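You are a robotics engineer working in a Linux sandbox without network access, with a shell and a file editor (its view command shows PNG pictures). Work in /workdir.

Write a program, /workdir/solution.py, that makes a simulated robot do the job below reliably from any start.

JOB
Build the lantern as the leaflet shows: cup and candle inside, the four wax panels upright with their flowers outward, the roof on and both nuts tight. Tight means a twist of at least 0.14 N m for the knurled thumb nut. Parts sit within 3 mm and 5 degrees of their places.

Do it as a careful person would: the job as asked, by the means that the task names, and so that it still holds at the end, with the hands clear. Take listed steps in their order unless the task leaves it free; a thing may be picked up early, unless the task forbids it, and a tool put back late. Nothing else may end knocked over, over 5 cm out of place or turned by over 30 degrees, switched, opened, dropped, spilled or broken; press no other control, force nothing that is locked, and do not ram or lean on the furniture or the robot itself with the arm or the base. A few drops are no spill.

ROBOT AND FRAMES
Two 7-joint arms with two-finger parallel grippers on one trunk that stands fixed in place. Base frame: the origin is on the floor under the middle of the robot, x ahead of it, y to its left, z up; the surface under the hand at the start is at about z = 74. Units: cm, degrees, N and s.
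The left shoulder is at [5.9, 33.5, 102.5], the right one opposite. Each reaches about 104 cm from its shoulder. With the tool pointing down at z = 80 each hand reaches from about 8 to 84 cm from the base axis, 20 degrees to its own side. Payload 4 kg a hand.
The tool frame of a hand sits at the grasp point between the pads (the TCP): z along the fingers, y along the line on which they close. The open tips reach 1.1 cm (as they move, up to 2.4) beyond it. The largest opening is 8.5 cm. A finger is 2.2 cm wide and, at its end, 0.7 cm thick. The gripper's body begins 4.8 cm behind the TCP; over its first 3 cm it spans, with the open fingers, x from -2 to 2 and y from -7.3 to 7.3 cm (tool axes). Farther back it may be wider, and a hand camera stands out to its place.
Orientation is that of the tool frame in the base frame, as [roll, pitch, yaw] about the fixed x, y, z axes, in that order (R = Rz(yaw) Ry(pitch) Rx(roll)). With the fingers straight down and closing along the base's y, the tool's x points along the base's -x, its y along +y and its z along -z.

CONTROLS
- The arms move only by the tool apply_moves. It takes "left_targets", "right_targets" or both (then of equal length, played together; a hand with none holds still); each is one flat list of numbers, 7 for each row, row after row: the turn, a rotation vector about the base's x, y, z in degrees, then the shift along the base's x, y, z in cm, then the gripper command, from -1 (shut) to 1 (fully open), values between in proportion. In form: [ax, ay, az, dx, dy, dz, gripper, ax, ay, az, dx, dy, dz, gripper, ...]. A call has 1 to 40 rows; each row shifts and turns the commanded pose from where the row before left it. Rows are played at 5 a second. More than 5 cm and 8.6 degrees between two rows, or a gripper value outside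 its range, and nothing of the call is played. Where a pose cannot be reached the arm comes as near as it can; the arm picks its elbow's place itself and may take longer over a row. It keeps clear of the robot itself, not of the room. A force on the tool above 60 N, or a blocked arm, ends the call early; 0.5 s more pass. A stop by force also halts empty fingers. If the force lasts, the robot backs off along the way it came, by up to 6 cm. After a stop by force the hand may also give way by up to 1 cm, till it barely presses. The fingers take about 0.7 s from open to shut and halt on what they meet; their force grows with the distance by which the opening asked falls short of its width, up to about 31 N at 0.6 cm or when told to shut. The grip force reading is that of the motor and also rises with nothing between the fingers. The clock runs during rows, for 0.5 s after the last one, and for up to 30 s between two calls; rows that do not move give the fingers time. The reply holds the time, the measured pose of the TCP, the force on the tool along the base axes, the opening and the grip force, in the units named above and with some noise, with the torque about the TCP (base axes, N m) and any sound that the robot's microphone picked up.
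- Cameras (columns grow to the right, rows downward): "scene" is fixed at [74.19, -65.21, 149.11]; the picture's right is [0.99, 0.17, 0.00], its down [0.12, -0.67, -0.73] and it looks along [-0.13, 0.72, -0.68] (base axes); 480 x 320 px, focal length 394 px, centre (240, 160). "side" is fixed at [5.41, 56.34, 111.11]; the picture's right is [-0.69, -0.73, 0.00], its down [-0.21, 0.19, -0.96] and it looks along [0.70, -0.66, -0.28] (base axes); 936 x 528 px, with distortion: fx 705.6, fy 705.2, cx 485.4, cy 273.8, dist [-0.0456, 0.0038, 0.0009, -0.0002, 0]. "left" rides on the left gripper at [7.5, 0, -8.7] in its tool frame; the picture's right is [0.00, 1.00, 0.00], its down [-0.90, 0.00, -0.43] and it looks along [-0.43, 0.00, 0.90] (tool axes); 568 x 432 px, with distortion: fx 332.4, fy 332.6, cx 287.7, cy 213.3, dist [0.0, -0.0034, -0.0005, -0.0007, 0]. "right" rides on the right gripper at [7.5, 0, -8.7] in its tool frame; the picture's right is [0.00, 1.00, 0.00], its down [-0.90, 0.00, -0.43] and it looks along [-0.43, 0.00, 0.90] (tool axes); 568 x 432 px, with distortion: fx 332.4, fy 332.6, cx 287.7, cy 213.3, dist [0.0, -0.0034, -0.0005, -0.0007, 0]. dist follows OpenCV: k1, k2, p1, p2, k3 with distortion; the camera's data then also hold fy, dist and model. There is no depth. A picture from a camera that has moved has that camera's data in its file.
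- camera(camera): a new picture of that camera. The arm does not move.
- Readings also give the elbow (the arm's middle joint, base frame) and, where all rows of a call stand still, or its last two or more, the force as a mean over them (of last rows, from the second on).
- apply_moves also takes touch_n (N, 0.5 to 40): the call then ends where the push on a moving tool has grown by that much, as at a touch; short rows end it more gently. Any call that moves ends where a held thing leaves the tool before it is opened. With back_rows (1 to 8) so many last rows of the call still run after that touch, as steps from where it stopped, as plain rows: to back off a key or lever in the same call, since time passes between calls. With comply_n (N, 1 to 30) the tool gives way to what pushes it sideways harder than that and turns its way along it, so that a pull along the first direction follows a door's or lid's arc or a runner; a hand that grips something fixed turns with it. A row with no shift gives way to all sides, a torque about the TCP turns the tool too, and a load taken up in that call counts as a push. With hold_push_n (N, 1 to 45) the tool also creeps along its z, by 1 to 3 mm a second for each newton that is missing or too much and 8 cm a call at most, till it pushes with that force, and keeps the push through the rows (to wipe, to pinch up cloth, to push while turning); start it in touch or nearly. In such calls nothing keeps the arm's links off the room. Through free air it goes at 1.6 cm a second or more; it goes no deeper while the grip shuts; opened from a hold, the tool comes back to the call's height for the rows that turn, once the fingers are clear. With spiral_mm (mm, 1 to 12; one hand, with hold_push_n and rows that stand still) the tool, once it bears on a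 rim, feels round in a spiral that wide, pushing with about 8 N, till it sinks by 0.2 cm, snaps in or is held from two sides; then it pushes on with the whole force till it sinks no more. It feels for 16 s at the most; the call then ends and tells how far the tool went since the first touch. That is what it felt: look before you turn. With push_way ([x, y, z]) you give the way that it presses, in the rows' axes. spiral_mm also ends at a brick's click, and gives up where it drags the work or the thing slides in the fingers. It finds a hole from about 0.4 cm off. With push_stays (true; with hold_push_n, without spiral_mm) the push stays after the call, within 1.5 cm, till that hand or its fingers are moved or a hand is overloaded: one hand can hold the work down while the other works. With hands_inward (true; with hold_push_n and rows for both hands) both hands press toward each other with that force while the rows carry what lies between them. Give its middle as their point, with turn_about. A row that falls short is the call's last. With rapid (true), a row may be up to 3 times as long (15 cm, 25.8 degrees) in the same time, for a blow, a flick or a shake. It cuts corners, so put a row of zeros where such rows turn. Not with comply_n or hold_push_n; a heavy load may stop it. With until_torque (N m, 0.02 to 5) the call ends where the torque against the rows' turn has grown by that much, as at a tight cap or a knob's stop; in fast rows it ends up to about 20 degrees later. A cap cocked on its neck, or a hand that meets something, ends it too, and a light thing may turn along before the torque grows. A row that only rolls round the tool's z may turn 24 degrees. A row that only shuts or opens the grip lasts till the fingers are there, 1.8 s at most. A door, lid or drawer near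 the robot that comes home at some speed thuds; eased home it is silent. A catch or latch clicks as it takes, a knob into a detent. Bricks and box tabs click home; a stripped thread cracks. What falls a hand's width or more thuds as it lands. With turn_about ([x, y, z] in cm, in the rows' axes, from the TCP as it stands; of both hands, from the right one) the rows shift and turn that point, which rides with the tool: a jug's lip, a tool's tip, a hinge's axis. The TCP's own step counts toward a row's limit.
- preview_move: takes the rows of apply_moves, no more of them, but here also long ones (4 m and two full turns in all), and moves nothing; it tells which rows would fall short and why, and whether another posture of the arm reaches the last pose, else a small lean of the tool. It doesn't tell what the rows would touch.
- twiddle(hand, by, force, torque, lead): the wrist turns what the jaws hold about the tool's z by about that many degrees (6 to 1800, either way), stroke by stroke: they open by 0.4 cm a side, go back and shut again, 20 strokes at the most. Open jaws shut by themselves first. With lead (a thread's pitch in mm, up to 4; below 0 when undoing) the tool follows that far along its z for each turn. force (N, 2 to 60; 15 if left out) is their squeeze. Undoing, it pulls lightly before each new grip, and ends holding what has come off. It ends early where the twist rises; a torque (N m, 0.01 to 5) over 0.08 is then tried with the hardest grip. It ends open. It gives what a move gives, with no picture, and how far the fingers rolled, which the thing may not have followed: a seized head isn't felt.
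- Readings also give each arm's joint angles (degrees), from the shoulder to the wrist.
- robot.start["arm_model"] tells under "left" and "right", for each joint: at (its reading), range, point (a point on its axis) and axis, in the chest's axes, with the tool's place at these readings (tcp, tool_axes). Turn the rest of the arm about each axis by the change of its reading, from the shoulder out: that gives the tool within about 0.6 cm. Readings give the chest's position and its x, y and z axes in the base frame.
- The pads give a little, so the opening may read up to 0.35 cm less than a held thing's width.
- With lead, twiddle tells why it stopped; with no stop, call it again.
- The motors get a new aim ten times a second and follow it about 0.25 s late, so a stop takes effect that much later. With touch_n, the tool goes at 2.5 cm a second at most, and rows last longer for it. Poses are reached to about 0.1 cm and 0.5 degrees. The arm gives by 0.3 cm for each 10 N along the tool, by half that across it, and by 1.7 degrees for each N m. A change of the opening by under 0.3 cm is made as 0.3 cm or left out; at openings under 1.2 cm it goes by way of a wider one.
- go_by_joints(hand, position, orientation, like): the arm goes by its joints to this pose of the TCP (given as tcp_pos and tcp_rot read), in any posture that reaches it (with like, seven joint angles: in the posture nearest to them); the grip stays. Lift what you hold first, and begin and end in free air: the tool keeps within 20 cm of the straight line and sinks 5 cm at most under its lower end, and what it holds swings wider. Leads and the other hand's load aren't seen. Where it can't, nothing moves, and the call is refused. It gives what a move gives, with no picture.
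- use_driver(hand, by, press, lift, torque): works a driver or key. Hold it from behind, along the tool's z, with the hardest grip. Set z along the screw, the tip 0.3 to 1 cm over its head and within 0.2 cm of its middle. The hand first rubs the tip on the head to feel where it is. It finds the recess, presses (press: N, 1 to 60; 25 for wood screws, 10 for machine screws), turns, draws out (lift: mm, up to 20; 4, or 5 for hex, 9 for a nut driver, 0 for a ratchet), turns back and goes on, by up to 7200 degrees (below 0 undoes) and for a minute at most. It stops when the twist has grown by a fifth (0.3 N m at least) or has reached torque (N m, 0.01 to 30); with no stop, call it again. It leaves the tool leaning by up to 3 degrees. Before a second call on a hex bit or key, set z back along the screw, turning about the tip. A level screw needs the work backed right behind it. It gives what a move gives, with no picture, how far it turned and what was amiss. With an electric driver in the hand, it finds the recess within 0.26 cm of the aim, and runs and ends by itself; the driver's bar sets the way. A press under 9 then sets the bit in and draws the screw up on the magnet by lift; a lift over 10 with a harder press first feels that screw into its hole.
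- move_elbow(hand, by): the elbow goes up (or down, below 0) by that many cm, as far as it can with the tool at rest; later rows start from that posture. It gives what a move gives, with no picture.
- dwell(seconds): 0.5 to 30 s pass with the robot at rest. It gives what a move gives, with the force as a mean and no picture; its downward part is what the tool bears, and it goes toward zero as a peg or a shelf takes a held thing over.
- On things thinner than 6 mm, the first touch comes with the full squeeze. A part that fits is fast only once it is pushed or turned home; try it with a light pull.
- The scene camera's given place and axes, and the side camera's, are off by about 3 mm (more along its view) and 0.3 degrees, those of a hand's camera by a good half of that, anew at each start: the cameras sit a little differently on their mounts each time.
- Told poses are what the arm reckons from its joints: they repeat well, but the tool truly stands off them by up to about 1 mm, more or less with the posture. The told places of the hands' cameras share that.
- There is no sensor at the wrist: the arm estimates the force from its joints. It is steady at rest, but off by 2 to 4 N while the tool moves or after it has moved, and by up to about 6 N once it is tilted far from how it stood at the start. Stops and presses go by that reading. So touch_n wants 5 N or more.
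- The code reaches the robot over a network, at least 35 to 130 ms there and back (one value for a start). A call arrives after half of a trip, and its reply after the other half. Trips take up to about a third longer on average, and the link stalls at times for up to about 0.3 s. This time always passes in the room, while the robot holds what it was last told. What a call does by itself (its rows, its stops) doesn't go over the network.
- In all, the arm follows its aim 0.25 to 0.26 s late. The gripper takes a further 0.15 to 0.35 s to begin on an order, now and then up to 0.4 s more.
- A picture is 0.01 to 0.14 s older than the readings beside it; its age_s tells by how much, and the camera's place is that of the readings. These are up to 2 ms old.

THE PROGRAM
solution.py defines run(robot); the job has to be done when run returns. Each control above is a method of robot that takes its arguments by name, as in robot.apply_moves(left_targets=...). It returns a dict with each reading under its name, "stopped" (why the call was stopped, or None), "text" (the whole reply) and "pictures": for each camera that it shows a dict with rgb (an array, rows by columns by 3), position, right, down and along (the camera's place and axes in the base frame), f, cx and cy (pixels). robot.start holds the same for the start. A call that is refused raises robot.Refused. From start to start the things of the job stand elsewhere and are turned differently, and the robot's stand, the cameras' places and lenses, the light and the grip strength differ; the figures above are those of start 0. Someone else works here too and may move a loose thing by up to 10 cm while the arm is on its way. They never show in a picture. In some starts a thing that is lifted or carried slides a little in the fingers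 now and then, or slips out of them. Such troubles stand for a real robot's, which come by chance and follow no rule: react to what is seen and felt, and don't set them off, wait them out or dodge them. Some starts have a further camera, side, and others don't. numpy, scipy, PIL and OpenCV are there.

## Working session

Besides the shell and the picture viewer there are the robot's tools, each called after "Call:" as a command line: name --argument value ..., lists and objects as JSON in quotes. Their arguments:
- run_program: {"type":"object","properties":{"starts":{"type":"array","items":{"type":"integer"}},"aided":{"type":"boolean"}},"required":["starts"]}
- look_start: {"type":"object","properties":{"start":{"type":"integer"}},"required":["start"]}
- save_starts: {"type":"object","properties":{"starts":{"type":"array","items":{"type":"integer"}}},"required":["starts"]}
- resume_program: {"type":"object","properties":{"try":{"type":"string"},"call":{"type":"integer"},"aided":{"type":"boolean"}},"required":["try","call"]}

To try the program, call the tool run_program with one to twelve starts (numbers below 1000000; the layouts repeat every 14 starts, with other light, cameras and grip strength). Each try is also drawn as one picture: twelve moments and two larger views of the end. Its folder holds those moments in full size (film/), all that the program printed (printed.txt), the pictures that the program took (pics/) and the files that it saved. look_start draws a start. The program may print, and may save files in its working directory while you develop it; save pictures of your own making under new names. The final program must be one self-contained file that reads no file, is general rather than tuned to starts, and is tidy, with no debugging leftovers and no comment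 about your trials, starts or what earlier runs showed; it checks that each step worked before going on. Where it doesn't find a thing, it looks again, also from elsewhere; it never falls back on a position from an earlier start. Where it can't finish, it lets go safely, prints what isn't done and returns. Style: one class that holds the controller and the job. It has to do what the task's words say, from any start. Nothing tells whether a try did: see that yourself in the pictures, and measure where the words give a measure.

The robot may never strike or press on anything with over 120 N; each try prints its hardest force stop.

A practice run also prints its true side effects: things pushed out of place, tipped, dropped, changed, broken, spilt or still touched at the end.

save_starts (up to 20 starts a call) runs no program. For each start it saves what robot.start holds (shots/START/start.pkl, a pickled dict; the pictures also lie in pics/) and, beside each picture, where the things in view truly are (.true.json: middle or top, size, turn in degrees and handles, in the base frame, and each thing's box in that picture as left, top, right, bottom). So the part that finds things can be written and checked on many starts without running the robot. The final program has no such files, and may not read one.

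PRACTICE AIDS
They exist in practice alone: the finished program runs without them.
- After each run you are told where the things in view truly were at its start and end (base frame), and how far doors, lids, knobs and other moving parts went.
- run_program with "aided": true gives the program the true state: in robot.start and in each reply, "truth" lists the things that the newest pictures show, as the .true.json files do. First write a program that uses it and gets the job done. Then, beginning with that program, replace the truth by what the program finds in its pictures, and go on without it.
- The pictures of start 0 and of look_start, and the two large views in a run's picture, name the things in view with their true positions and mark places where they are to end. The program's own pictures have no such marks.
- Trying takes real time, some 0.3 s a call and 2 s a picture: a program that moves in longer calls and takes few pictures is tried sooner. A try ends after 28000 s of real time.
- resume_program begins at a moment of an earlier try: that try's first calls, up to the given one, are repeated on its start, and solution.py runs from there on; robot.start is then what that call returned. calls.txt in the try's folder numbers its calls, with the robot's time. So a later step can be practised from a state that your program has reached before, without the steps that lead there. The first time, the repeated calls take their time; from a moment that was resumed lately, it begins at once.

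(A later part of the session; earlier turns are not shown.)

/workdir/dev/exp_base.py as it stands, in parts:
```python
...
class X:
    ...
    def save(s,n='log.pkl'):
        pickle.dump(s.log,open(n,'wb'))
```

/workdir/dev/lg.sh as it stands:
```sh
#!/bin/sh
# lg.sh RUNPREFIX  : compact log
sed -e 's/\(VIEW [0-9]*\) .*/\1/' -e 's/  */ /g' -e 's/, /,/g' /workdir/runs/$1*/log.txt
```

```bash
cd /workdir && grep -n -E "^  (!|> (install|survey|find_toppled|tip))" runs/041_start320/log.txt | cut -c1-150 | head -60
```

```text
1:  > survey
144:  > install right cup <[ 72.11 -23.96  76.96] y15.0 t0.0> <[0.  0.  0.9] y0.0 t0.0>
182:  > install left candle <[55.2  -7.31 78.67] y-105.0 t0.0> <[0.  0.  1.1] y-90.0 t0.0>
222:  > install left panel 4 <[50.54 13.13 81.62] y-36.3 t1.0> <[-4.4  0.   1.4] y-90.0 t0.0>
267:  > install left panel 1 <[59.1  24.71 81.61] y-36.2 t0.2> <[ 0.  -4.4  1.4] y0.0 t0.0>
285:  ! seat: the panel 1 slipped out of the fingers
286:  ! install: the panel 1 slipped out of the fingers
287:  > survey
326:  > find_toppled_panel 4 recs panel 3
386:  > find_toppled_panel 10 recs panel 3
407:  > install left panel 2 <[53.46 16.98 81.61] y-36.2 t0.5> <[ 0.  -4.4  1.4] y0.0 t0.0>
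453:  > tip toppled panel 3
485:  ! seat: stopped in row 1 (left hand): the held thing left the tool; the commanded pose is now the measured one
486:  ! tip: stopped in row 1 (left hand): the held thing left the tool; the commanded pose is now the measured one
490:  ! seat: the panel 3 slipped out of the fingers
491:  ! put_back: the panel 3 slipped out of the fingers
492:  > survey
527:  > find_toppled_panel 4 recs panel 3
582:  > find_toppled_panel 10 recs panel 3
601:  > install left panel 1 <[55.9  20.27 81.58] y-35.9 t5.2> <[0.  4.4 1.4] y180.0 t0.0>
646:  > tip toppled panel 3
666:  > survey
698:  > find_toppled_panel 4 recs panel 3
714:  > tip toppled panel 3
767:  ! seat: stopped in row 7 (left hand): the held thing left the tool; the commanded pose is now the measured one
768:  ! tip: stopped in row 7 (left hand): the held thing left the tool; the commanded pose is now the measured one
772:  ! seat: the panel 3 slipped out of the fingers
773:  ! put_back: the panel 3 slipped out of the fingers
774:  > survey
806:  > find_toppled_panel 4 recs panel 3
855:  > find_toppled_panel 10 recs panel 3
872:  ! pass_on: the panel 3 was not found
873:  > survey
905:  > find_toppled_panel 4 recs panel 3
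954:  > find_toppled_panel 10 recs panel 3
971:  ! pass_on: the panel 3 was not found
972:  > survey
1004:  > find_toppled_panel 4 recs panel 3
1053:  > find_toppled_panel 10 recs panel 3
1070:  ! pass_on: the panel 3 was not found
1071:  > survey
1104:  > find_toppled_panel 4 recs panel 3
1153:  > find_toppled_panel 10 recs panel 3
1170:  ! pass_on: the panel 3 was not found
```

```bash
cd /workdir && dev/lg.sh 041_start320 > /tmp/l.txt; sed -n '276,286p;326,345p;453,492p' /tmp/l.txt | cut -c1-235
```

```text
 fit panel sup 0.96 n 82 d [-0.1 -0.13 -0. ] r [-1.12 0.81 0.35] -> <[59.09 24.73 74.61] y-35.9 t0.0>
 fit panel sup 0.96 n 82 d [-0.1 -0.15 0.01] r [ 2.03 -1.47 0.33] -> <[59.09 24.71 74.62] y-35.9 t0.1>
 fit panel sup 0.81 n 52 d [0.12 0.15 0.02] r [-1.69 1.27 -0.24] -> <[59.31 25.01 74.63] y-36.5 t3.2>
 #139 apply l n7 t244.7 p[59.11,24.77,82.51] r[-179.8,-0.1,-36.1] F[-1.8,0.2,-0.2] w2.08 g0.1 J3,7 -8.5,21.4 
 #140 apply l n1 t245.6 p[59.06,24.72,82.04] r[179.8,0.1,-36.1] F[-0.4,-0.1,0.2] w2.08 g0.0 J3,7 -8.6,21.6 
 #141 apply l n1 t246.5 p[59.12,24.77,81.66] r[179.8,0.1,-36.2] F[-0.8,-0.9,-1.4] w2.08 g0.1 J3,7 -8.5,21.6 
 #142 apply l n1 t247.8 p[59.12,24.78,81.66] r[179.8,0.1,-36.1] F[-0.7,-0.9,-1.4] w0.49 g37.0 J3,7 -8.5,21.6 
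 > seat left frame <[ 0. -4.4 1.4] y0.0 t0.0>
 #143 apply l n18 t249.7 p[59.69,21.94,93.04] r[-179.8,0.1,-26.5] F[-1.4,0.2,-1.5] w0.0 g32.0 J3,7 -7.1,11.3 stopped in row 7 (left hand): the held thing left the tool; the commanded pose is now the measured one L<[59.71 21.96 85.99] y
 ! seat: the panel 1 slipped out of the fingers
 ! install: the panel 1 slipped out of the fingers
 > find_toppled_panel 4 recs panel 3
 #156 apply r n14 t274.9 p[46.91,-33.52,103.93] r[-180.0,-0.1,0.2] F[0.3,0.7,0.9] w8.53 g0.0 J3,7 0.2,1.1 
 #157 apply l n20 t279.5 p[56.06,24.02,90.89] r[180.0,0.0,-130.7] F[-0.7,1.0,0.5] w8.53 g0.1 J3,7 -29.2,104.9 
 #158 VIEW 41
 #159 apply l n19 t283.9 p[56.25,24.17,91.11] r[-179.9,0.1,-10.8] F[-1.5,1.5,-0.1] w8.53 g0.1 J3,7 1.2,1.5 
 #160 VIEW 42
 #161 apply l n19 t288.4 p[56.1,24.16,90.89] r[179.8,0.1,109.1] F[-0.7,0.4,-1.5] w8.53 g0.1 J3,7 31.4,-102.2 
 #162 VIEW 43
 fit toppled panel sup 0.06 n 94 d [-0.04 -0.14 0.51] r [ 0.65 3.63 -6.51] -> <[56.72 23.96 74.51] y-76.6 t3.7>
 fit toppled panel sup 0.12 n 88 d [-0.28 -0.35 0.54] r [-6.28 12.22 -2.51] -> <[56.47 23.76 74.54] y17.2 t13.7>
 fit toppled panel sup 0.20 n 289 d [-0.5 -0.24 1.1 ] r [ 2.46 19.8 0.76] -> <[55.96 23.57 77.1 ] y124.0 t19.9>
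 fit toppled panel sup 0.21 n 284 d [-0.02 -0.23 1.09] r [-12.34 19.48 5.75] -> <[56.43 23.58 77.09] y-138.7 t23.1>
 fit toppled panel sup 0.23 n 216 d [-0.79 -0.39 1.26] r [-1.13 17.05 1.45] -> <[55.66 23.72 76.56] y119.7 t32.3>
 fit toppled panel sup 0.34 n 143 d [-0.06 -0.43 1.23] r [-19.49 20.14 9.36] -> <[56.4 23.67 76.53] y-136.0 t32.7>
 fit toppled panel sup 0.14 n 186 d [-0.06 -0.12 -0.58] r [ 2.47 4.45 -7.29] -> <[56.39 23.38 78.22] y78.9 t51.8>
 fit toppled panel sup 0.18 n 195 d [-0.06 0.03 -0.66] r [ 3.58 4.73 -8.07] -> <[56.4 23.53 78.14] y162.0 t50.9>
 flowers side -1 0.00 area 0
 flowers side 1 0.27 area 44
 flowers side -1 0.00 area 0
 flowers side 1 0.30 area 305
 > tip toppled panel 3
 > pick left toppled panel 3 <[56.63 23.65 80.16] y54.2 t5.6>
 #208 apply l n1 t384.9 p[58.29,6.73,88.5] r[179.9,-0.8,44.6] F[-0.9,-0.3,-1.5] w8.48 g0.1 J3,7 12.8,-65.2 
 #209 apply l n9 t387.3 p[56.44,23.39,83.45] r[179.8,-5.4,54.2] F[-1.5,-0.9,-0.7] w8.48 g0.1 J3,7 16.8,-60.1 
 #210 VIEW 58
 fit toppled panel sup 0.87 n 101 d [-0.01 0.01 -0. ] r [0.07 0.1 0.13] -> <[56.51 23.47 78.07] y54.1 t44.4>
 #211 apply l n2 t388.4 p[56.55,23.48,82.05] r[179.8,-5.4,54.3] F[-0.9,-0.2,-0.5] w8.48 g0.0 J3,7 16.4,-59.8 
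 #212 VIEW 59
 fit toppled panel sup 0.84 n 109 d [ 0. -0. 0.] r [0.09 0.12 0.15] -> <[56.51 23.47 78.07] y54.4 t44.4>
 #213 apply l n3 t389.6 p[56.67,23.56,80.96] r[-179.9,-5.7,54.2] F[-1.0,-2.4,-0.3] w8.48 g0.0 J3,7 16.5,-60.0 
 #214 apply l n1 t390.4 p[56.58,23.65,80.56] r[-179.9,-5.7,54.2] F[-1.2,-0.8,-3.0] w8.48 g0.1 J3,7 16.4,-59.9 
 #215 apply l n1 t391.1 p[56.59,23.61,80.11] r[-179.8,-5.7,54.2] F[-0.5,-2.7,-2.0] w8.48 g0.0 J3,7 16.3,-59.8 
 #216 apply l n1 t392.8 p[56.61,23.62,80.18] r[-179.9,-5.7,54.4] F[-0.8,-0.8,-1.4] w7.83 g39.9 J3,7 16.4,-59.9 
 > seat left block <[0. 7.2 0.6] y0.0 t0.0>
 #217 apply l n13 t395.9 p[51.42,14.14,89.61] r[-179.9,39.5,53.9] F[-0.4,0.0,2.0] w7.83 g39.2 J3,7 1.5,-43.9 L<[50.62 13.05 84.65] y143.8 t0.4>
 #218 VIEW 60
 fit panel sup 0.58 n 241 d [-1.24 -1.69 -0.23] r [-21.88 16.36 -0.13] -> <[50.38 12.73 84.53] y143.6 t3.0>
 fit panel sup 0.58 n 239 d [-0.91 -1.25 -0.12] r [-15.62 11.8 -0.2 ] -> <[50.38 12.72 84.53] y143.6 t3.2>
 fit panel sup 0.57 n 242 d [-0.58 -0.79 -0.08] r [-9.2 7.12 -0.25] -> <[50.38 12.72 84.53] y143.5 t3.3>
 fit panel sup 0.57 n 242 d [-0.25 -0.34 -0.13] r [-2.97 2.53 -0.26] -> <[50.37 12.72 84.53] y143.6 t3.5>
 fit panel sup 0.57 n 241 d [ 0.08 0.11 -0.25] r [ 2.93 -1.91 -0.16] -> <[50.37 12.72 84.53] y143.7 t4.2>
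 fit panel sup 0.56 n 239 d [ 0.39 0.54 -0.44] r [ 8.99 -6.42 -0.05] -> <[50.37 12.72 84.53] y143.8 t4.6>
 fit panel sup 0.56 n 237 d [ 0.68 0.95 -0.71] r [ 15.24 -11.02 -0.03] -> <[50.36 12.72 84.53] y143.8 t4.8>
 fit panel sup 0.57 n 247 d [-0.01 -0.01 -0. ] r [-0.2 0.31 -0.23] -> <[50.37 12.71 84.53] y143.4 t3.3>
 fit block sup 0.63 n 165 d [-0.04 0.13 -0. ] r [ 0. -0. 0.5] -> <[54.87 19.03 74. ] y144.3 t0.0>
 #219 apply l n1 t397.2 p[51.55,14.43,89.54] r[179.5,36.6,54.6] F[-1.4,0.1,1.5] w7.83 g39.6 J3,7 2.3,-44.6 L<[50.71 13.17 84.37] y144.5 t0.4>
 #220 apply l n15 t400.8 p[51.65,14.8,82.21] r[179.1,36.3,54.4] F[-0.5,1.2,1.1] w7.83 g39.2 J3,7 1.8,-39.4 L<[50.85 13.55 77.04] y144.5 t0.3>
 #221 apply l n1 t401.6 p[51.63,14.56,81.83] r[179.2,36.2,54.3] F[-1.6,2.2,0.4] w7.83 g38.9 J3,7 1.7,-39.3 L<[50.83 13.32 76.65] y144.3 t0.2>
 #222 apply l n1 t402.5 p[51.45,14.43,81.51] r[179.1,36.2,54.4] F[-0.4,1.7,-0.8] w7.83 g39.1 J3,7 1.6,-39.1 L<[50.66 13.19 76.33] y144.5 t0.3>
 #223 apply l n15 t404.4 p[51.45,14.43,81.19] r[179.8,35.9,54.2] F[-1.5,1.8,1.2] w7.83 g39.1 J3,7 1.8,-39.5 TOUCH L<[50.62 13.25 76. ] y143.9 t0.4>
 #224 apply l n1 t405.1 p[51.5,14.45,81.52] r[179.7,35.9,54.2] F[-1.9,0.2,1.7] w7.83 g0.3 J3,7 1.8,-39.6 L<[50.68 13.26 76.33] y143.9 t0.3>
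 #225 apply l n7 t406.0 p[51.48,14.44,82.31] r[179.6,35.9,54.2] F[-1.2,1.9,-0.1] w2.73 g0.1 J3,7 1.9,-40.1 stopped in row 1 (left hand): the held thing left the tool; the commanded pose is now the measured one L<[50.66 13.25 77.12] y14
 ! seat: stopped in row 1 (left hand): the held thing left the tool; the commanded pose is now the measured one
 ! tip: stopped in row 1 (left hand): the held thing left the tool; the commanded pose is now the measured one
 > put_back left
 > seat left block <[0. 7.2 0.6] y0.0 t0.0>
 #226 apply l n7 t407.9 p[51.49,14.44,89.86] r[179.7,36.3,54.6] F[-0.8,0.2,-0.1] w0.0 g29.5 J3,7 2.2,-45.1 L<[50.65 13.22 84.68] y144.3 t0.2>
 ! seat: the panel 3 slipped out of the fingers
 ! put_back: the panel 3 slipped out of the fingers
 > survey
```

```bash
cd /workdir && sed -n '646,665p;698,773p' /tmp/l.txt | grep -v "fit panel sup" | cut -c1-200 | sed -e 's/ J3,7 [-0-9.,]*//' ; echo; sed -n '806,822p' /tmp/l.txt | cut -c1-200
```

```text
 > tip toppled panel 3
 > shift toppled panel 3 fn
 > pick right toppled panel 3 <[48.05 9.68 76.7 ] y54.5 t2.2>
 #289 apply l n20 t545.3 p[46.99,33.49,103.92] r[179.9,-0.3,0.1] F[-1.2,-0.1,-0.8] w2.08 g0.1 
 #290 apply r n20 t549.8 p[47.85,9.58,80.1] r[179.3,-2.2,54.5] F[0.3,0.1,0.1] w8.53 g0.1 
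 #291 VIEW 82
 fit toppled panel sup 0.96 n 139 d [-0.02 0.02 -0. ] r [ 0.06 0.07 -0.23] -> <[48.46 10.28 75.29] y54.4 t22.2>
 #292 apply r n2 t550.9 p[48.0,9.67,78.59] r[179.3,-2.1,54.5] F[0.2,0.4,0.1] w8.53 g0.0 
 #293 VIEW 83
 fit toppled panel sup 0.90 n 149 d [-0.01 0.01 -0. ] r [ 0.01 0.01 -0.02] -> <[48.45 10.28 75.29] y54.4 t22.2>
 #294 apply r n3 t552.1 p[47.99,9.71,77.48] r[-180.0,-2.0,54.0] F[-0.3,1.3,0.3] w8.53 g0.1 
 #295 apply r n1 t552.9 p[48.0,9.68,77.13] r[180.0,-2.1,54.0] F[-0.8,1.3,0.0] w8.53 g0.0 
 #296 apply r n1 t553.6 p[48.01,9.71,76.69] r[180.0,-2.1,54.0] F[-1.0,1.1,0.1] w8.53 g0.1 
 #297 apply r n1 t555.3 p[48.03,9.7,76.73] r[179.8,-2.1,54.0] F[-1.3,0.9,2.3] w7.83 g39.7 
 > set_down right <[ 72. -27. 74.] y-65.3 t0.0> 12.00
 #298 apply r n25 t560.9 p[71.96,-26.89,87.61] r[-179.7,20.1,-65.3] F[-1.5,1.3,-1.4] w7.83 g39.0 L<[ 72.02 -27. 86. ] y-65.4 t0.3>
 #299 apply r n29 t567.2 p[71.98,-26.85,75.66] r[180.0,19.8,-65.4] F[-3.8,-0.5,5.1] w7.83 g38.9 L<[ 72.03 -26.97 74.05] y-65.4 t0.3>
 > let_go right toppled panel 3
 #300 apply r n1 t568.8 p[71.98,-26.86,75.66] r[180.0,19.8,-65.4] F[-1.0,-0.2,-0.8] w8.53 g0.0 
 #301 apply r n5 t570.3 p[72.46,-27.95,78.37] r[180.0,19.8,-65.4] F[-1.1,-0.4,0.6] w8.53 g0.1 
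 > find_toppled_panel 4 recs panel 3
 #313 apply r n23 t597.7 p[72.09,-26.96,91.06] r[179.9,-0.2,-114.5] F[-0.4,0.6,-0.8] w8.53 g0.0 
 #314 VIEW 88
 #315 apply r n19 t602.1 p[72.1,-26.9,90.98] r[179.8,-0.1,5.6] F[-0.6,0.3,-0.4] w8.53 g0.0 
 #316 VIEW 89
 #317 apply r n19 t606.5 p[72.09,-26.94,91.01] r[179.9,0.0,125.9] F[-1.0,0.2,-0.8] w8.53 g0.0 
 #318 VIEW 90
 fit toppled panel sup 0.90 n 372 d [ 0.03 -0.09 -0.08] r [0.87 0.45 4.66] -> <[ 72.07 -27.03 73.92] y114.7 t1.0>
 fit toppled panel sup 0.28 n 366 d [-0.05 -0.1 0.12] r [ 8.96 15.48 -1.84] -> <[ 71.98 -27.03 74.12] y-160.5 t17.9>
 fit toppled panel sup 0.26 n 409 d [-0.22 0.18 -1.48] r [ 3.45 -3.5 -0.64] -> <[ 71.81 -26.76 74.52] y24.3 t4.9>
 fit toppled panel sup 0.90 n 372 d [ 0.03 -0.09 -2.08] r [ 0.87 0.49 -0.34] -> <[ 72.07 -27.03 73.92] y114.7 t1.0>
 fit toppled panel sup 0.90 n 372 d [ 0.03 -0.1 -1.38] r [-16.85 -8.6 -5.26] -> <[ 72.07 -27.03 73.92] y114.7 t1.1>
 fit toppled panel sup 0.41 n 377 d [-0.08 0.15 0.01] r [ 3.26 -4.23 -4.46] -> <[ 71.96 -26.79 75.31] y-154.5 t21.5>
 fit toppled panel sup 0.45 n 371 d [-0.54 0.28 -3.18] r [-20.63 -11.82 -0.66] -> <[ 72.1 -27.26 75.62] y-64.1 t29.4>
 fit toppled panel sup 0.35 n 361 d [-0.25 0.21 -1.98] r [-7.92 -4.21 -0.35] -> <[ 72.39 -27.33 76.82] y24.7 t44.0>
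 > ready_frame
 > tip toppled panel 3
 > pick left toppled panel 3 <[ 71.54 -25.87 75.58] y-65.2 t48.9>
 #319 apply r n19 t612.3 p[46.98,-33.54,103.96] r[-179.9,-0.2,-0.1] F[-1.0,0.9,-0.9] w8.53 g0.1 
 #320 go_by r n0 t613.6 p[46.9,-33.55,103.99] r[-179.9,-0.1,-0.1] F[-0.7,1.2,-1.0] w8.53 g0.0 
 #321 apply l n26 t619.4 p[70.6,-23.44,77.72] r[179.9,-49.2,-65.3] F[0.3,1.3,0.1] w8.53 g0.0 
 #322 VIEW 91
 fit toppled panel sup 0.82 n 221 d [ 0.05 0.02 -0. ] r [ 0. -0.01 0.37] -> <[ 72.12 -27.01 73.92] y-65.0 t1.1>
 #323 apply l n2 t620.5 p[70.94,-24.59,76.8] r[179.8,-48.6,-64.8] F[0.5,1.3,0.0] w8.53 g0.2 
 #324 VIEW 92
 fit toppled panel sup 0.62 n 245 d [-0.03 -0.02 0. ] r [-0. 0. -0.17] -> <[ 72.09 -27.03 73.92] y-65.1 t1.1>
 #325 apply l n3 t621.7 p[71.34,-25.37,76.16] r[179.7,-49.0,-64.7] F[-1.0,0.2,-0.9] w8.53 g0.1 
 #326 apply l n1 t622.5 p[71.42,-25.6,75.79] r[179.7,-49.0,-64.7] F[-0.9,1.3,0.8] w8.53 g0.0 
 #327 apply l n1 t623.3 p[71.48,-25.9,75.6] r[179.7,-49.0,-64.8] F[-1.5,1.5,1.3] w8.53 g0.1 
 #328 apply l n1 t624.0 p[71.6,-25.86,75.62] r[179.7,-49.0,-64.7] F[-0.8,1.3,1.7] w8.53 g0.0 
 #329 apply l n1 t625.7 p[71.7,-25.79,75.8] r[179.9,-49.2,-65.1] F[-0.1,1.7,2.8] w7.83 g40.1 
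 > seat left block <[ 0. -2.4 0.6] y0.0 t0.0>
 #330 apply l n34 t633.1 p[57.28,22.18,89.39] r[179.9,40.1,54.0] F[-2.1,1.3,1.2] w7.83 g39.6 L<[56.32 20.85 84.48] y144.1 t0.4>
 #331 VIEW 93
 fit block sup 0.50 n 292 d [-0. 0.11 -0. ] r [ 0. -0. 0.17] -> <[54.92 19.02 74. ] y144.2 t0.0>
 #332 apply l n1 t634.4 p[57.25,22.27,89.36] r[179.9,40.1,54.0] F[-2.0,2.1,1.3] w7.83 g39.3 L<[56.37 21.04 84.42] y144.2 t0.6>
 #333 apply l n16 t638.2 p[57.62,22.57,81.85] r[179.7,40.8,53.8] F[0.8,0.1,0.3] w7.83 g39.6 L<[56.72 21.29 76.93] y144.1 t0.2>
 #334 apply l n1 t638.9 p[57.35,22.4,81.51] r[179.8,40.8,53.8] F[0.5,1.1,0.8] w7.83 g39.4 L<[56.44 21.12 76.58] y144.0 t0.2>
 #335 apply l n1 t639.7 p[57.19,22.3,81.18] r[179.8,40.8,53.8] F[0.3,0.6,2.3] w7.83 g39.8 L<[56.28 21.02 76.25] y144.0 t0.2>
 #336 apply l n1 t640.4 p[57.23,22.18,81.2] r[179.8,40.8,53.8] F[-0.3,0.3,1.5] w7.83 g39.7 L<[56.32 20.9 76.27] y144.0 t0.2>
 #337 apply l n15 t642.4 p[57.31,22.26,80.94] r[179.8,40.8,53.9] F[-1.2,0.8,1.8] w7.83 g39.8 TOUCH L<[56.4 20.98 76.01] y144.1 t0.2>
 #338 apply l n1 t643.2 p[57.26,22.28,81.28] r[179.8,40.8,53.8] F[-0.3,0.7,1.0] w7.83 g39.1 L<[56.35 21. 76.35] y144.0 t0.2>
 #339 apply l n7 t645.1 p[57.18,22.26,89.59] r[-179.9,40.8,54.3] F[-0.7,0.2,0.0] w7.83 g39.7 L<[56.26 20.99 84.66] y144.3 t0.2>
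 #340 VIEW 94
 fit block sup 0.50 n 290 d [-0.02 -0.01 -0. ] r [ 0. -0. -0.06] -> <[54.91 19.01 74. ] y144.2 t0.0>
 #341 apply l n1 t646.4 p[57.3,22.27,89.31] r[179.9,41.8,54.1] F[-0.6,1.5,1.8] w7.83 g39.5 L<[56.36 20.94 84.42] y144.3 t0.1>
 #342 apply l n16 t650.2 p[57.61,22.74,81.69] r[179.9,41.9,54.2] F[-0.6,0.7,0.4] w7.83 g40.1 L<[56.67 21.4 76.8 ] y144.4 t0.1>
 #343 apply l n1 t650.9 p[57.43,22.56,81.49] r[179.9,41.9,54.1] F[-0.3,1.0,0.0] w7.83 g39.1 L<[56.48 21.22 76.6 ] y144.3 t0.1>
 #344 apply l n1 t651.7 p[57.26,22.27,81.19] r[179.9,41.9,54.1] F[-0.8,1.5,2.1] w7.83 g39.2 L<[56.31 20.93 76.3 ] y144.3 t0.1>
 #345 apply l n15 t653.6 p[57.29,22.28,80.93] r[179.9,41.9,54.1] F[-0.8,1.3,2.9] w7.83 g39.8 TOUCH L<[56.34 20.94 76.04] y144.3 t0.1>
 #346 apply l n1 t654.3 p[57.23,22.3,81.15] r[179.9,41.9,54.2] F[-0.7,0.7,2.4] w7.83 g39.2 L<[56.29 20.96 76.26] y144.4 t0.1>
 #347 apply l n7 t656.0 p[57.34,22.26,89.6] r[-179.5,41.7,54.0] F[-0.4,2.2,1.6] w6.67 g1.7 stopped in row 7 (left hand): the held thing left the tool; the commanded pose is now the mea
 TEXT heard: thud
 ! seat: stopped in row 7 (left hand): the held thing left the tool; the commanded pose is now the measured one
 ! tip: stopped in row 7 (left hand): the held thing left the tool; the commanded pose is now the measured one
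 > put_back left
 > seat left block <[ 0. -2.4 0.6] y0.0 t0.0>
 #348 apply l n4 t657.4 p[57.23,22.31,89.54] r[179.9,41.9,54.1] F[-1.1,1.5,1.9] w0.0 g32.1 L<[56.28 20.97 84.65] y144.3 t0.1>
 ! seat: the panel 3 slipped out of the fingers
 ! put_back: the panel 3 slipped out of the fingers

 > find_toppled_panel 4 recs panel 3
 #360 apply r n24 t684.6 p[75.04,-42.89,91.1] r[179.9,0.0,-127.7] F[-0.1,1.8,-0.6] w8.53 g0.0 J3,7 12.3,-117.2 
 #361 VIEW 99
 #362 apply r n19 t689.1 p[75.01,-42.89,90.97] r[-179.9,0.0,-7.8] F[-0.3,1.0,-0.6] w8.53 g0.0 J3,7 0.3,0.5 
 #363 VIEW 100
 #364 apply r n19 t693.5 p[75.04,-42.88,90.96] r[-179.9,0.2,112.2] F[-1.4,-1.0,0.7] w8.53 g0.1 J3,7 -11.5,118.2 
 #365 VIEW 101
 fit toppled panel sup 0.04 n 378 d [-0.35 -0.7 0.48] r [0.81 7.03 3.02] -> <[ 70.26 -38.5 74.48] y162.9 t7.1>
 fit toppled panel sup 0.04 n 369 d [-0.1 -0.31 0.59] r [-9.01 4.94 3.28] -> <[ 70.51 -38.1 74.59] y-106.5 t10.3>
 fit toppled panel sup 0.03 n 377 d [ 0.13 0.13 -0.45] r [-1.58 -5.16 -3.48] -> <[ 71.34 -37.67 75.55] y-3.4 t5.4>
 fit toppled panel sup 0.03 n 380 d [ 0.06 0.02 -0.46] r [-8.41 -2.73 -8.05] -> <[ 71.26 -37.78 75.54] y81.7 t8.8>
 fit toppled panel sup 0.01 n 384 d [-0.27 0.35 -0.05] r [1.8 4.19 0.66] -> <[ 73.64 -37.45 75.25] y-178.6 t24.2>
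 fit toppled panel sup 0.02 n 395 d [-0.03 -0.11 -0.1 ] r [ 5.85 -2.5 1.53] -> <[ 73.87 -37.9 75.2 ] y-88.3 t18.3>
 fit toppled panel sup 0.36 n 294 d [-0.5 1.17 -1.65] r [ -8.19 15.36 -11.5 ] -> <[ 69.51 -36.62 77.15] y66.0 t68.9>
 fit toppled panel sup 0.07 n 355 d [-0.12 -0.06 0.41] r [-2.29 8.03 -2.76] -> <[ 69.88 -37.86 79.21] y146.9 t59.3>
 #366 apply r n18 t699.0 p[46.94,-33.57,103.98] r[179.7,-0.1,0.0] F[-1.4,-0.8,-0.4] w8.53 g0.2 J3,7 6.8,2.5 
 #367 apply l n14 t702.3 p[38.03,-2.06,105.98] r[-179.9,-4.9,-47.9] F[0.0,-2.2,-2.1] w8.53 g0.0 J3,7 -28.7,-9.1 
```

```bash
cd /workdir && cat dev/mkresume.py dev/exp_drop.py; python - <<'E'
import glob,re,collections
C=collections.defaultdict(collections.Counter)
for f in glob.glob('runs/038*/log.txt')+glob.glob('runs/040*/log.txt')+glob.glob('runs/041*/log.txt'):
    cur=None;name=None
    for l in open(f):
        m=re.match(r'  > install \w+ ([a-z]+)',l)
        if m: name=m.group(1)
        if l.startswith('  > seat'):
            cur=[name if 'frame' in l else 'slot',0]
        elif cur and 'VIEW' in l: cur[1]+=1
        elif cur and (l.startswith('  >') or l.startswith('  !')):
            if l.startswith('  >'): C[cur[0]][cur[1]]+=1
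            cur=None
for k,v in C.items(): print(k,sorted(v.items()))
E
```

```text
"""mkresume.py RUN VIEW -> dev/exp_resume.py : builder state at a logged view, for resume_program"""
from rv import *
run,k=sys.argv[1],int(sys.argv[2]); e=load(run)[k]; n=int(run.split('start')[1])%14
st=pickle.load(open(f'/workdir/shots/{n}/start.pkl','rb'))
L=lambda T:np.round(T,5).tolist()
things={a:L(T) for a,T in e['things'].items()}
open('/workdir/dev/exp_resume.py','w').write(f'''

_init0 = LanternBuilder.__init__
def _init(self, robot):
    robot.start = {{'chest position': {st['chest position']}, 'arm_model': {st['arm_model']}, **robot.start}}
    _init0(self, robot)
    things, carriers = {things}, {e['carriers']}
    for n in sorted(things, key=lambda n: carriers[n] is not None): self.record(n, np.array(things[n]), carriers[n])
    self.mount = {{h: np.array(T) for h, T in { {h:L(T) for h,T in e['mount'].items()} }.items()}}
    self.calibrated = self.crew(self.where('frame'))
    self.done = [n for step in STEPS for n in step if carriers.get(n) == 'frame']
    self.origin = {{kind_of(n): Record(carrier=None, local=pose()) for n in self.done + self.next_parts()}}
    self.finger_order = {{h: 2 * self.opening(h) / FULL_OPENING - 1.01 for h in HANDS}}
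    self.finger_order = {{h: float(np.clip(v, -1, 0.99)) for h, v in self.finger_order.items()}}
LanternBuilder.__init__ = _init
''')
print(e['call'],e['carriers'])


# dev: each panel is dropped beside its slot once, on purpose
STEPS = STEPS[:3]; ROUNDS = 16
_seat0 = LanternBuilder.seat; _dropped = []
def _seat(self, hand, carrier, seat):
    if carrier == 'frame' and len(self.done) in (2, 4) and len(self.done) not in _dropped:
        _dropped.append(len(self.done))
        rng = np.random.default_rng(int(abs(self.readings['left_joint angles'][0] * 1000 + self.readings['clock'] * 10)))
        name = self.load(hand); hold = self.things[name].local; T = self.where(name); side = rng.choice([-1, 1])
        self.move(hand, raised(self.tool(hand), 2.0), 0.5)
        goal = raised(T, 1.6) @ pose((rng.uniform(-.6, .6), side * rng.uniform(0.6, 1.0), 0), (-side * 12, 0, rng.uniform(-6, 6)))
        self.move(hand, goal @ inv(hold), 0.3)
        del self.things[name]
        self.set_fingers(hand, 2.5); self.move(hand, drawn_back(self.tool(hand), 6), 1.0); self.play(hand, self.still(hand) * 3)
        raise Trouble('dropped on purpose')
    _seat0(self, hand, carrier, seat)
LanternBuilder.seat = _seat
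cup [(1, 36)]
candle [(1, 36)]
panel [(1, 143)]
slot [(1, 2), (2, 1), (4, 1)]
roof [(1, 32), (2, 2)]
nut [(1, 64), (2, 2), (3, 2)]
```

```bash
cd /workdir && sed -n '335,339p' runs/041_start320/calls.txt | cut -c1-160; cat > solution.py <<'E'
def run(robot):
    r = robot.apply_moves(left_targets=[0,0,0,0,0,0,-1.0]*2, hold_push_n=8.0, spiral_mm=4.0, push_way=[0,0,-1.0])
    print(r['stopped']); print([l for l in r['text'].split('\n') if not l.startswith(('right','chest'))])
    r = robot.dwell(seconds=0.5); print(r['left_tcp_pos'], r['left_wrist_force'])
E
```

```text
335 639.7 s apply_moves
336 640.4 s apply_moves
337 642.4 s apply_moves
338 643.2 s apply_moves
339 645.1 s apply_moves
```

Call:
resume_program --try "041_start320" --call 337

```text
start 320: the program ran to its end; ended at 650 s after 2 calls; force stops 0; side effects: wl panel3 is still touched; picture: runs/042_start320/film.png
truly, at the start (base frame, cm): lantern frame middle [70.5, 1.1, 79.0], turned 30.0 degrees; candle cup middle [86.8, -17.9, 75.1], turned -159.0 degrees; votive candle middle [55.2, -7.3, 76.7], turned -57.0 degrees; flower wax panel middle [50.6, 13.1, 78.2], turned -36.0 degrees; flower wax panel middle [53.4, 17.0, 78.2], turned -36.0 degrees; flower wax panel middle [56.3, 20.8, 78.2], turned -36.0 degrees; flower wax panel middle [59.1, 24.7, 78.2], turned -36.0 degrees; lantern roof middle [90.3, -4.4, 76.3], turned -28.0 degrees; knurled thumb nut middle [56.6, -13.4, 74.8], turned 119.0 degrees; knurled thumb nut middle [71.9, -15.5, 74.8], turned 112.0 degrees; slotted panel block middle [54.8, 18.9, 75.0], turned -36.0 degrees
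truly, at the end (base frame, cm): lantern frame middle [60.9, 4.1, 79.0], turned 44.0 degrees; candle cup middle [61.0, 4.1, 76.0], turned -130.0 degrees; votive candle middle [61.0, 4.1, 77.8], turned 2.0 degrees; flower wax panel middle [57.8, 1.0, 79.0], turned -45.0 degrees; flower wax panel middle [64.0, 1.1, 79.0], turned 44.0 degrees; flower wax panel middle [57.9, 7.3, 79.0], turned -136.0 degrees; flower wax panel middle [56.4, 20.5, 78.2], turned -36.0 degrees; lantern roof middle [90.3, -4.4, 76.3], turned -28.0 degrees; knurled thumb nut middle [56.6, -13.4, 74.8], turned 119.0 degrees; knurled thumb nut middle [71.9, -15.5, 74.8], turned 112.0 degrees; slotted panel block middle [54.7, 18.8, 75.0], turned -36.0 degrees; lantern leaflet middle [81.4, 30.2, 87.3], turned -51.0 degrees
stopped in row 2 (left hand): it sank and bears again, or is held from two sides; the commanded pose is now the measured one
['clock: 648.6', 'left_tcp_pos: [57.27, 21.79, 79.53]', 'left_tcp_rot: [179.9, 41.2, 54.2]', 'left_wrist_force: [-0.4, 2.4, 2.8]', 'left_mean force: [-1.47, 1.45, 7.69]', 'left_ft_torque: [0.2, -0.37, 0.33]', 'left_gripper_width: 7.83', 'left_gripper_force: 39.8', 'left_joint angles: [-6.7, 63.9, -4.0, 61.6, -27.1, 83.9, -40.1]', 'left_elbow: [43.49, 37.92, 121.0]', "left joints allow a turn about the tool's z of: [260.0, -150.0]", 'the left tool went since the first touch: [-0.02, -0.47, -1.4]', 'stopped in row 2 (left hand): it sank and bears again, or is held from two sides; the commanded pose is now the measured one']
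[57.26, 21.78, 79.53] [-0.1, 2.1, 2.4]
```

```bash
cd /workdir && python - <<'E'
import glob,re,collections
for f in sorted(glob.glob('runs/038*/log.txt')+glob.glob('runs/040*/log.txt')+glob.glob('runs/041*/log.txt')):
    cur=None;name=None
    for l in open(f):
        m=re.match(r'  > install \w+ ([a-z]+)',l)
        if m: name=m.group(1)
        if l.startswith('  > seat'):
            cur=[name if 'frame' in l else 'slot',0,[]]
        elif cur and 'VIEW' in l: cur[1]+=1
        elif cur and 'TOUCH' in l: cur[2].append(re.sub(r' n\d+ t.*F(\[.*?\]).*L<\[(.*?)\].*',r' F\1 \2',l.strip()))
        elif cur and (l.startswith('  >') or l.startswith('  !')):
            if cur[1]>1 and cur[0]!='slot': print(f[5:17],cur[0],*cur[2],sep=' | ')
            cur=None
E
```

```text
038_start292 | roof | #254 apply l F[-0.9, 0.1, 1.5] 60.81  4.25 83.4  | #262 apply l F[0.4, 0.3, 1.2] 60.74  4.26 82.72
038_start298 | nut | #308 apply l F[-0.8, -0.3, 1.8] 56.55 11.31 83.99 | #316 apply l F[0.5, 1.1, 1.1] 56.59 11.34 84.   | #324 apply l F[0.8, -0.9, 1.2] 56.59 11.14 83.6 
038_start299 | nut | #257 apply r F[-0.8, 1.5, 0.2] 64.3  -2.04 83.92 | #265 apply r F[0.9, 1.2, 1.1] 64.23 -2.1  83.59
040_start311 | roof | #222 apply r F[1.0, -0.9, 2.7] 58.75 -0.18 83.31 | #230 apply r F[-0.2, 1.6, 2.4] 58.83 -0.24 82.71
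040_start312 | nut | #268 apply l F[1.5, 1.4, -1.3] 56.59 11.16 84.01 | #276 apply l F[1.3, 0.5, -1.2] 56.54 11.29 84.   | #284 apply l F[0.0, 1.6, -0.4] 56.55 11.05 83.61
041_start326 | nut | #323 apply l F[-0.5, -0.9, 1.3] 56.63 11.25 83.99 | #331 apply l F[-0.1, -0.1, 0.9] 56.56 11.18 83.58
```

```bash
cd /workdir && cat > solution.py <<'E'
def run(robot):
    print(robot.start['left_tcp_pos'])
    r = robot.apply_moves(left_targets=[0,0,0,0,0,0,-1.0]*2, hold_push_n=8.0, spiral_mm=3.0, push_way=[0,0,-1.0])
    print(r['stopped']); print([l for l in r['text'].split('\n') if l.startswith(('clock', 'left_tcp', 'left_wr', 'left_gr', 'the left'))])
    for _ in range(3):
        r = robot.twiddle(hand='left', by=1800.0, force=20.0, torque=0.15, lead=1.0); print(r['left_tcp_pos'], r['stopped'])
        if 'torque' in (r['stopped'] or ''): break
E
dev/lg.sh 040_start312 | grep -A22 "#262 " | cut -c1-170
```

```text
 #262 apply l n21 t431.9 p[56.73,11.22,88.93] r[179.9,0.2,-52.3] F[1.2,-0.3,-1.3] w2.04 g28.1 J3,7 -10.9,23.3 L<[56.7 11.25 85.98] y-52.2 t0.2>
 #263 VIEW 59
 fit nut sup 0.59 n 28 d [-0.02 -0.02 0.02] r [-0. 0. 0.] -> <[56.68 11.23 86. ] y-52.2 t0.2>
 fit nut sup 0.64 n 33 d [-0.01 -0.01 0.49] r [ 0. -0. 0.] -> <[56.69 11.24 85.87] y-52.2 t0.2>
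 fit nut sup 0.57 n 42 d [-0. -0. 1.06] r [0. 0. 0.] -> <[56.7 11.24 85.84] y-52.2 t0.2>
 fit nut sup 0.60 n 32 d [ 0.01 -0.05 -0. ] r [ 0.01 0. -0. ] -> <[56.72 11.2 85.98] y-52.2 t0.2>
 fit roof sup 0.69 n 431 d [ 0.01 -0.13 0. ] r [-0. 0. 0.16] -> <[63.09 10.24 82.7 ] y128.0 t0.0>
 fit other sup 0.88 n 22 d [-0.08 0.08 0. ] r [-0. -0. 0.] -> <[56.55 11.11 74. ] y128.0 t0.0>
 #264 apply l n1 t433.0 p[56.53,11.16,88.73] r[179.9,0.2,-52.3] F[1.5,-0.5,-2.4] w2.04 g27.8 J3,7 -10.9,23.1 L<[56.52 11.14 85.78] y-52.2 t0.2>
 #265 apply l n2 t434.0 p[56.58,11.08,88.04] r[179.3,-0.2,-51.9] F[0.8,-0.2,-1.9] w2.04 g28.0 J3,7 -11.1,23.3 L<[56.55 11.02 85.09] y-51.8 t0.5>
 #266 apply l n1 t434.7 p[56.6,11.18,87.68] r[179.3,-0.2,-51.9] F[0.5,0.2,-2.1] w2.04 g28.2 J3,7 -11.0,23.3 L<[56.57 11.12 84.73] y-51.8 t0.5>
 #267 apply l n1 t435.5 p[56.58,11.18,87.18] r[179.3,-0.2,-51.9] F[0.5,0.8,-2.8] w2.04 g27.5 J3,7 -11.0,23.2 L<[56.55 11.12 84.23] y-51.8 t0.5>
 #268 apply l n11 t437.8 p[56.59,11.19,86.96] r[180.0,0.0,-51.9] F[1.5,1.4,-1.3] w2.04 g27.7 J3,7 -10.6,22.6 TOUCH L<[56.59 11.16 84.01] y-51.8 t0.3>
 #269 apply l n1 t438.5 p[56.6,11.09,87.27] r[179.9,0.1,-51.9] F[0.9,0.2,-2.7] w2.04 g28.2 J3,7 -10.6,22.6 L<[56.59 11.06 84.32] y-51.8 t0.2>
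 #270 apply l n6 t440.3 p[56.53,11.22,88.89] r[179.5,0.1,-52.4] F[1.4,1.5,-2.4] w2.04 g27.8 J3,7 -11.1,23.6 L<[56.5 11.18 85.94] y-52.3 t0.2>
 #271 VIEW 60
 fit nut sup 0.70 n 30 d [-0.01 -0.01 0.06] r [ 0. -0. 0.] -> <[56.49 11.17 86. ] y-52.3 t0.2>
 fit nut sup 0.52 n 32 d [0.03 0.02 0.59] r [ 0. 0. -0.] -> <[56.53 11.2 85.93] y-52.3 t0.2>
 fit nut sup 0.09 n 21 d [ 0.02 0.02 -0.01] r [ 0. -0. -0.] -> <[56.52 11.2 84.73] y-52.3 t0.2>
 fit nut sup 0.70 n 27 d [-0.03 0.02 0. ] r [ 0.07 0.06 -0. ] -> <[56.47 11.19 85.94] y-52.3 t0.2>
 fit roof sup 0.67 n 434 d [ 0.03 -0.05 -0. ] r [-0. 0. -0.42] -> <[63.03 10.26 82.7 ] y127.6 t0.0>
 fit other sup 0.92 n 22 d [-0.09 0.09 0. ] r [-0. -0. 0.] -> <[56.49 11.19 74. ] y127.6 t0.0>
 #272 apply l n1 t441.4 p[56.54,11.23,88.7] r[179.5,0.1,-52.4] F[1.1,0.3,-1.4] w2.04 g28.2 J3,7 -11.1,23.6 L<[56.48 11.2 85.75] y-52.3 t0.2>
```

Call:
resume_program --try "040_start312" --call 268

```text
start 312: the program ran to its end; ended at 626 s after 4 calls; force stops 0; side effects: none; picture: runs/043_start312/film.png
truly, at the start (base frame, cm): lantern frame middle [66.9, 6.8, 79.0], turned 128.0 degrees; candle cup middle [66.1, -8.4, 75.1], turned 90.0 degrees; votive candle middle [74.9, -3.0, 76.7], turned 21.0 degrees; flower wax panel middle [46.4, 14.0, 78.2], turned -48.0 degrees; flower wax panel middle [50.0, 17.3, 78.2], turned -48.0 degrees; flower wax panel middle [53.5, 20.5, 78.2], turned -48.0 degrees; flower wax panel middle [57.1, 23.7, 78.2], turned -48.0 degrees; lantern roof middle [91.1, -4.8, 76.3], turned 160.0 degrees; knurled thumb nut middle [72.1, -22.2, 74.8], turned 72.0 degrees; knurled thumb nut middle [54.2, 5.1, 74.8], turned 155.0 degrees; slotted panel block middle [51.8, 18.9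, 75.0], turned -48.0 degrees
truly, at the end (base frame, cm): lantern frame middle [62.8, 10.3, 79.0], turned 127.0 degrees; candle cup middle [62.9, 10.3, 76.0], turned 83.0 degrees; votive candle middle [62.9, 10.2, 77.8], turned 29.0 degrees; flower wax panel middle [60.2, 13.8, 79.0], turned -143.0 degrees; flower wax panel middle [66.4, 13.0, 79.0], turned 127.0 degrees; flower wax panel middle [59.4, 7.7, 79.0], turned -53.0 degrees; flower wax panel middle [65.5, 6.8, 79.0], turned 37.0 degrees; lantern roof middle [62.9, 10.3, 85.0], turned 128.0 degrees; knurled thumb nut middle [72.1, -22.2, 74.8], turned 72.0 degrees; knurled thumb nut middle [56.4, 11.2, 83.8], turned 174.0 degrees; slotted panel block middle [51.8, 18.9, 75.0], turned -48.0 degrees; lantern leaflet middle [91.1, 24.5, 87.3], turned -43.0 degrees
[56.58, 11.17, 86.98]
stopped in row 2 (left hand): it sank and bears again, or is held from two sides; the commanded pose is now the measured one
['clock: 444.9', 'left_tcp_pos: [56.42, 11.12, 86.53]', 'left_tcp_rot: [-179.2, -0.9, -51.9]', 'left_wrist_force: [4.1, -0.6, -1.2]', 'left_gripper_width: 2.04', 'left_gripper_force: 27.6', 'the left tool went since the first touch: [-0.16, 0.03, 0.0]']
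[56.42, 11.18, 86.35] None
[56.47, 11.17, 86.06] None
[56.37, 11.23, 86.01] the twist at the wrist rose to the torque asked for
```

```bash
cd /workdir && cat > solution.py <<'E'
def run(robot):
    print(robot.start['right_tcp_pos'], robot.start['right_tcp_rot'])
    robot.camera(camera='right')
    r = robot.apply_moves(right_targets=[0,0,0,0,0,0,-1.0]*2, hold_push_n=8.0, spiral_mm=3.0, push_way=[0,0,-1.0])
    print(r['stopped']); print([l for l in r['text'].split('\n') if l.startswith(('clock', 'right_tcp', 'right_wr', 'right_gr', 'the right'))])
    robot.camera(camera='right')
E
dev/lg.sh 040_start311 | grep -A34 "#216 " | cut -c1-170
```

```text
 #216 apply r n13 t348.1 p[56.26,2.1,90.69] r[-179.8,0.5,-44.1] F[1.3,1.7,-1.0] w3.29 g22.3 J3,7 9.2,-74.3 L<[56.21 2.15 86.05] y135.9 t0.2>
 #217 VIEW 49
 fit roof sup 0.77 n 349 d [0.01 0.01 0.03] r [-0. 0. -0.21] -> <[56.22 2.15 86.08] y135.7 t0.2>
 fit roof sup 0.78 n 349 d [0.01 0. 0.63] r [-0. 0. -0.19] -> <[56.22 2.15 86.08] y135.7 t0.2>
 fit roof sup 0.42 n 355 d [0.06 0.05 1.05] r [-0. 0. -0.15] -> <[56.28 2.2 85.9 ] y135.8 t0.2>
 fit roof sup 0.75 n 351 d [ 0.02 -0.01 -0. ] r [-0.02 0.03 -0.1 ] -> <[56.23 2.14 86.05] y135.8 t0.2>
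 fit frame sup 0.94 n 163 d [0.01 0.03 0. ] r [-0. -0. 0.11] -> <[58.76 -0.22 74. ] y136.2 t0.0>
 #218 apply r n2 t349.6 p[58.76,-0.18,90.29] r[-179.3,0.4,-44.1] F[0.7,0.2,-0.9] w3.29 g21.8 J3,7 9.2,-71.3 L<[58.76 -0.12 85.65] y135.8 t0.3>
 #219 apply r n2 t350.6 p[58.78,-0.29,89.73] r[-179.8,0.0,-43.6] F[1.4,1.0,0.8] w3.29 g21.6 J3,7 9.3,-71.0 L<[58.78 -0.28 85.09] y136.3 t0.4>
 #220 apply r n1 t351.3 p[58.75,-0.28,89.35] r[-179.8,0.0,-43.6] F[1.6,-0.9,-0.6] w3.29 g22.0 J3,7 9.2,-71.0 L<[58.75 -0.27 84.71] y136.3 t0.4>
 #221 apply r n1 t352.1 p[58.76,-0.3,88.99] r[-179.7,0.0,-43.6] F[0.9,-0.8,-1.2] w3.29 g21.2 J3,7 9.2,-70.9 L<[58.77 -0.29 84.35] y136.3 t0.4>
 #222 apply r n15 t354.5 p[58.78,-0.2,87.95] r[-180.0,0.4,-43.6] F[1.0,-0.9,2.7] w3.29 g22.1 J3,7 9.0,-70.7 TOUCH L<[58.75 -0.18 83.31] y136.3 t0.4>
 #223 apply r n2 t355.5 p[58.77,-0.19,88.9] r[-180.0,0.4,-43.6] F[0.1,1.1,-0.6] w3.29 g22.4 J3,7 9.1,-70.8 L<[58.74 -0.17 84.26] y136.3 t0.4>
 #224 apply r n4 t356.8 p[56.18,2.13,90.65] r[-179.5,0.7,-43.9] F[0.3,1.1,-2.1] w3.29 g21.9 J3,7 9.1,-74.0 L<[56.16 2.2 86.01] y136.0 t0.4>
 #225 VIEW 50
 fit roof sup 0.76 n 343 d [ 0.02 0.03 -0.57] r [ 0. -0. 0.11] -> <[56.17 2.22 85.44] y136.1 t0.4>
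 fit roof sup 0.77 n 345 d [0.02 0.02 0.03] r [ 0. -0. 0.13] -> <[56.18 2.22 85.44] y136.2 t0.4>
 fit roof sup 0.77 n 346 d [0.02 0.01 0.64] r [ 0. -0. 0.14] -> <[56.18 2.21 85.45] y136.2 t0.4>
 fit roof sup 0.82 n 348 d [0.02 0.01 0. ] r [ 0.12 -0.41 0.06] -> <[56.18 2.2 85.45] y136.1 t0.5>
 fit frame sup 0.93 n 161 d [-0.01 -0.01 0. ] r [ 0. 0. -0.04] -> <[58.75 -0.22 74. ] y136.1 t0.0>
 #226 apply r n2 t358.3 p[58.85,-0.25,90.87] r[-179.9,0.3,-43.8] F[-0.1,0.1,-0.9] w3.29 g21.8 J3,7 9.3,-71.2 L<[58.85 -0.23 85.67] y136.2 t0.3>
 #227 apply r n2 t359.3 p[58.81,-0.22,90.36] r[179.8,0.6,-43.8] F[1.2,0.2,-0.3] w3.29 g21.7 J3,7 9.1,-71.1 L<[58.77 -0.2 85.16] y136.2 t0.2>
 #228 apply r n1 t360.0 p[58.72,-0.24,89.94] r[179.7,0.7,-43.8] F[1.1,0.2,1.0] w3.29 g21.7 J3,7 9.1,-71.0 L<[58.67 -0.22 84.74] y136.2 t0.3>
 #229 apply r n1 t360.8 p[58.76,-0.21,89.52] r[179.7,0.7,-43.8] F[0.6,1.2,-1.5] w3.29 g21.7 J3,7 9.1,-71.0 L<[58.71 -0.19 84.32] y136.2 t0.3>
 #230 apply r n15 t364.2 p[58.82,-0.29,87.91] r[-179.6,0.5,-43.8] F[-0.2,1.6,2.4] w3.29 g21.3 J3,7 9.0,-70.7 TOUCH L<[58.83 -0.24 82.71] y136.2 t0.4>
 > let_go right roof
 #231 apply r n1 t365.4 p[58.82,-0.3,87.9] r[-179.7,0.4,-43.8] F[-0.9,1.3,1.4] w5.03 g0.1 J3,7 9.0,-70.7 
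 #232 apply r n7 t367.4 p[58.74,-0.34,93.24] r[-179.6,0.4,-43.8] F[1.0,0.7,1.1] w5.03 g0.1 J3,7 9.3,-71.2 
 > inspect right roof <[0. 0. 8.7] y0.0 t0.0>
 #233 VIEW 51
 #234 apply r n6 t369.1 p[53.19,-6.08,93.19] r[-179.6,0.4,-43.8] F[1.1,1.0,0.3] w5.03 g0.0 J3,7 9.3,-68.3 
 #235 VIEW 52
 fit frame sup 0.79 n 228 d [ 0.06 0.14 -0. ] r [ 0. 0. -0.08] -> <[58.81 -0.08 74. ] y136.1 t0.0>
 fit roof sup 0.85 n 559 d [ 0.02 -0.17 0.05] r [-0.48 -0.25 -0.04] -> <[58.82 -0.26 82.75] y136.0 t0.5>
 fit roof sup 0.85 n 559 d [ 0.02 -0.17 -0.55] r [-0.48 -0.25 -0.04] -> <[58.82 -0.26 82.75] y136.0 t0.5>
```

Call:
resume_program --try "040_start311" --call 222

```text
start 311: the program ran to its end; ended at 370 s after 3 calls; force stops 0; side effects: wl roof is still touched; picture: runs/044_start311/film.png
truly, at the start (base frame, cm): lantern frame middle [60.0, 0.0, 79.0], turned -58.0 degrees; candle cup middle [71.6, -29.1, 75.1], turned -77.0 degrees; votive candle middle [71.2, 5.1, 76.7], turned 126.0 degrees; flower wax panel middle [49.4, 10.0, 78.2], turned -28.0 degrees; flower wax panel middle [51.7, 14.3, 78.2], turned -28.0 degrees; flower wax panel middle [53.9, 18.5, 78.2], turned -28.0 degrees; flower wax panel middle [56.2, 22.8, 78.2], turned -28.0 degrees; lantern roof middle [79.3, -13.1, 76.3], turned 161.0 degrees; knurled thumb nut middle [34.5, 4.5, 74.8], turned 148.0 degrees; knurled thumb nut middle [46.3, -6.6, 74.8], turned -38.0 degrees; slotted panel block middle [52.8, 16.4, 75.0], turned -28.0 degrees; lantern leaflet middle [84.0, 20.3, 87.3], turned -50.0 degrees
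truly, at the end (base frame, cm): lantern frame middle [58.7, -0.2, 79.0], turned -44.0 degrees; candle cup middle [58.7, -0.2, 76.0], turned -22.0 degrees; votive candle middle [58.6, -0.1, 77.8], turned 37.0 degrees; flower wax panel middle [61.9, -3.3, 79.0], turned 46.0 degrees; flower wax panel middle [61.8, 2.9, 79.0], turned 136.0 degrees; flower wax panel middle [55.5, 2.8, 79.0], turned -134.0 degrees; flower wax panel middle [55.7, -3.4, 79.0], turned -44.0 degrees; lantern roof middle [58.7, -0.2, 85.0], turned 137.0 degrees; knurled thumb nut middle [34.5, 4.5, 74.8], turned 148.0 degrees; knurled thumb nut middle [46.3, -6.6, 74.8], turned -38.0 degrees; slotted panel block middle [52.8, 16.4, 75.0], turned -28.0 degrees; lantern leaflet middle [84.0, 20.3, 87.3], turned -50.0 degrees
[58.76, -0.21, 87.94] [180.0, 0.4, -43.6]
stopped in row 2 (right hand): it sank and bears again, or is held from two sides; the commanded pose is now the measured one
['clock: 369.8', 'right_tcp_pos: [58.71, -0.22, 87.41]', 'right_tcp_rot: [-179.4, 0.5, -43.3]', 'right_wrist_force: [-0.4, 1.0, 0.9]', 'right_gripper_width: 3.29', 'right_gripper_force: 21.7', 'the right tool went since the first touch: [-0.04, -0.03, -0.52]']
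```

```bash
cd /workdir && ls runs/044_start311/pics | tail -6; python - <<'E'
from PIL import Image
import glob
f=sorted(glob.glob('runs/044_start311/pics/*right.png'))[-2:]
ims=[Image.open(x) for x in f]
o=Image.new('RGB',(1136,432)); o.paste(ims[0],(0,0)); o.paste(ims[1],(568,0)); o.save('/tmp/a.png')
E
```

```text
260_right.json
260_right.png
263_right.json
263_right.png
```

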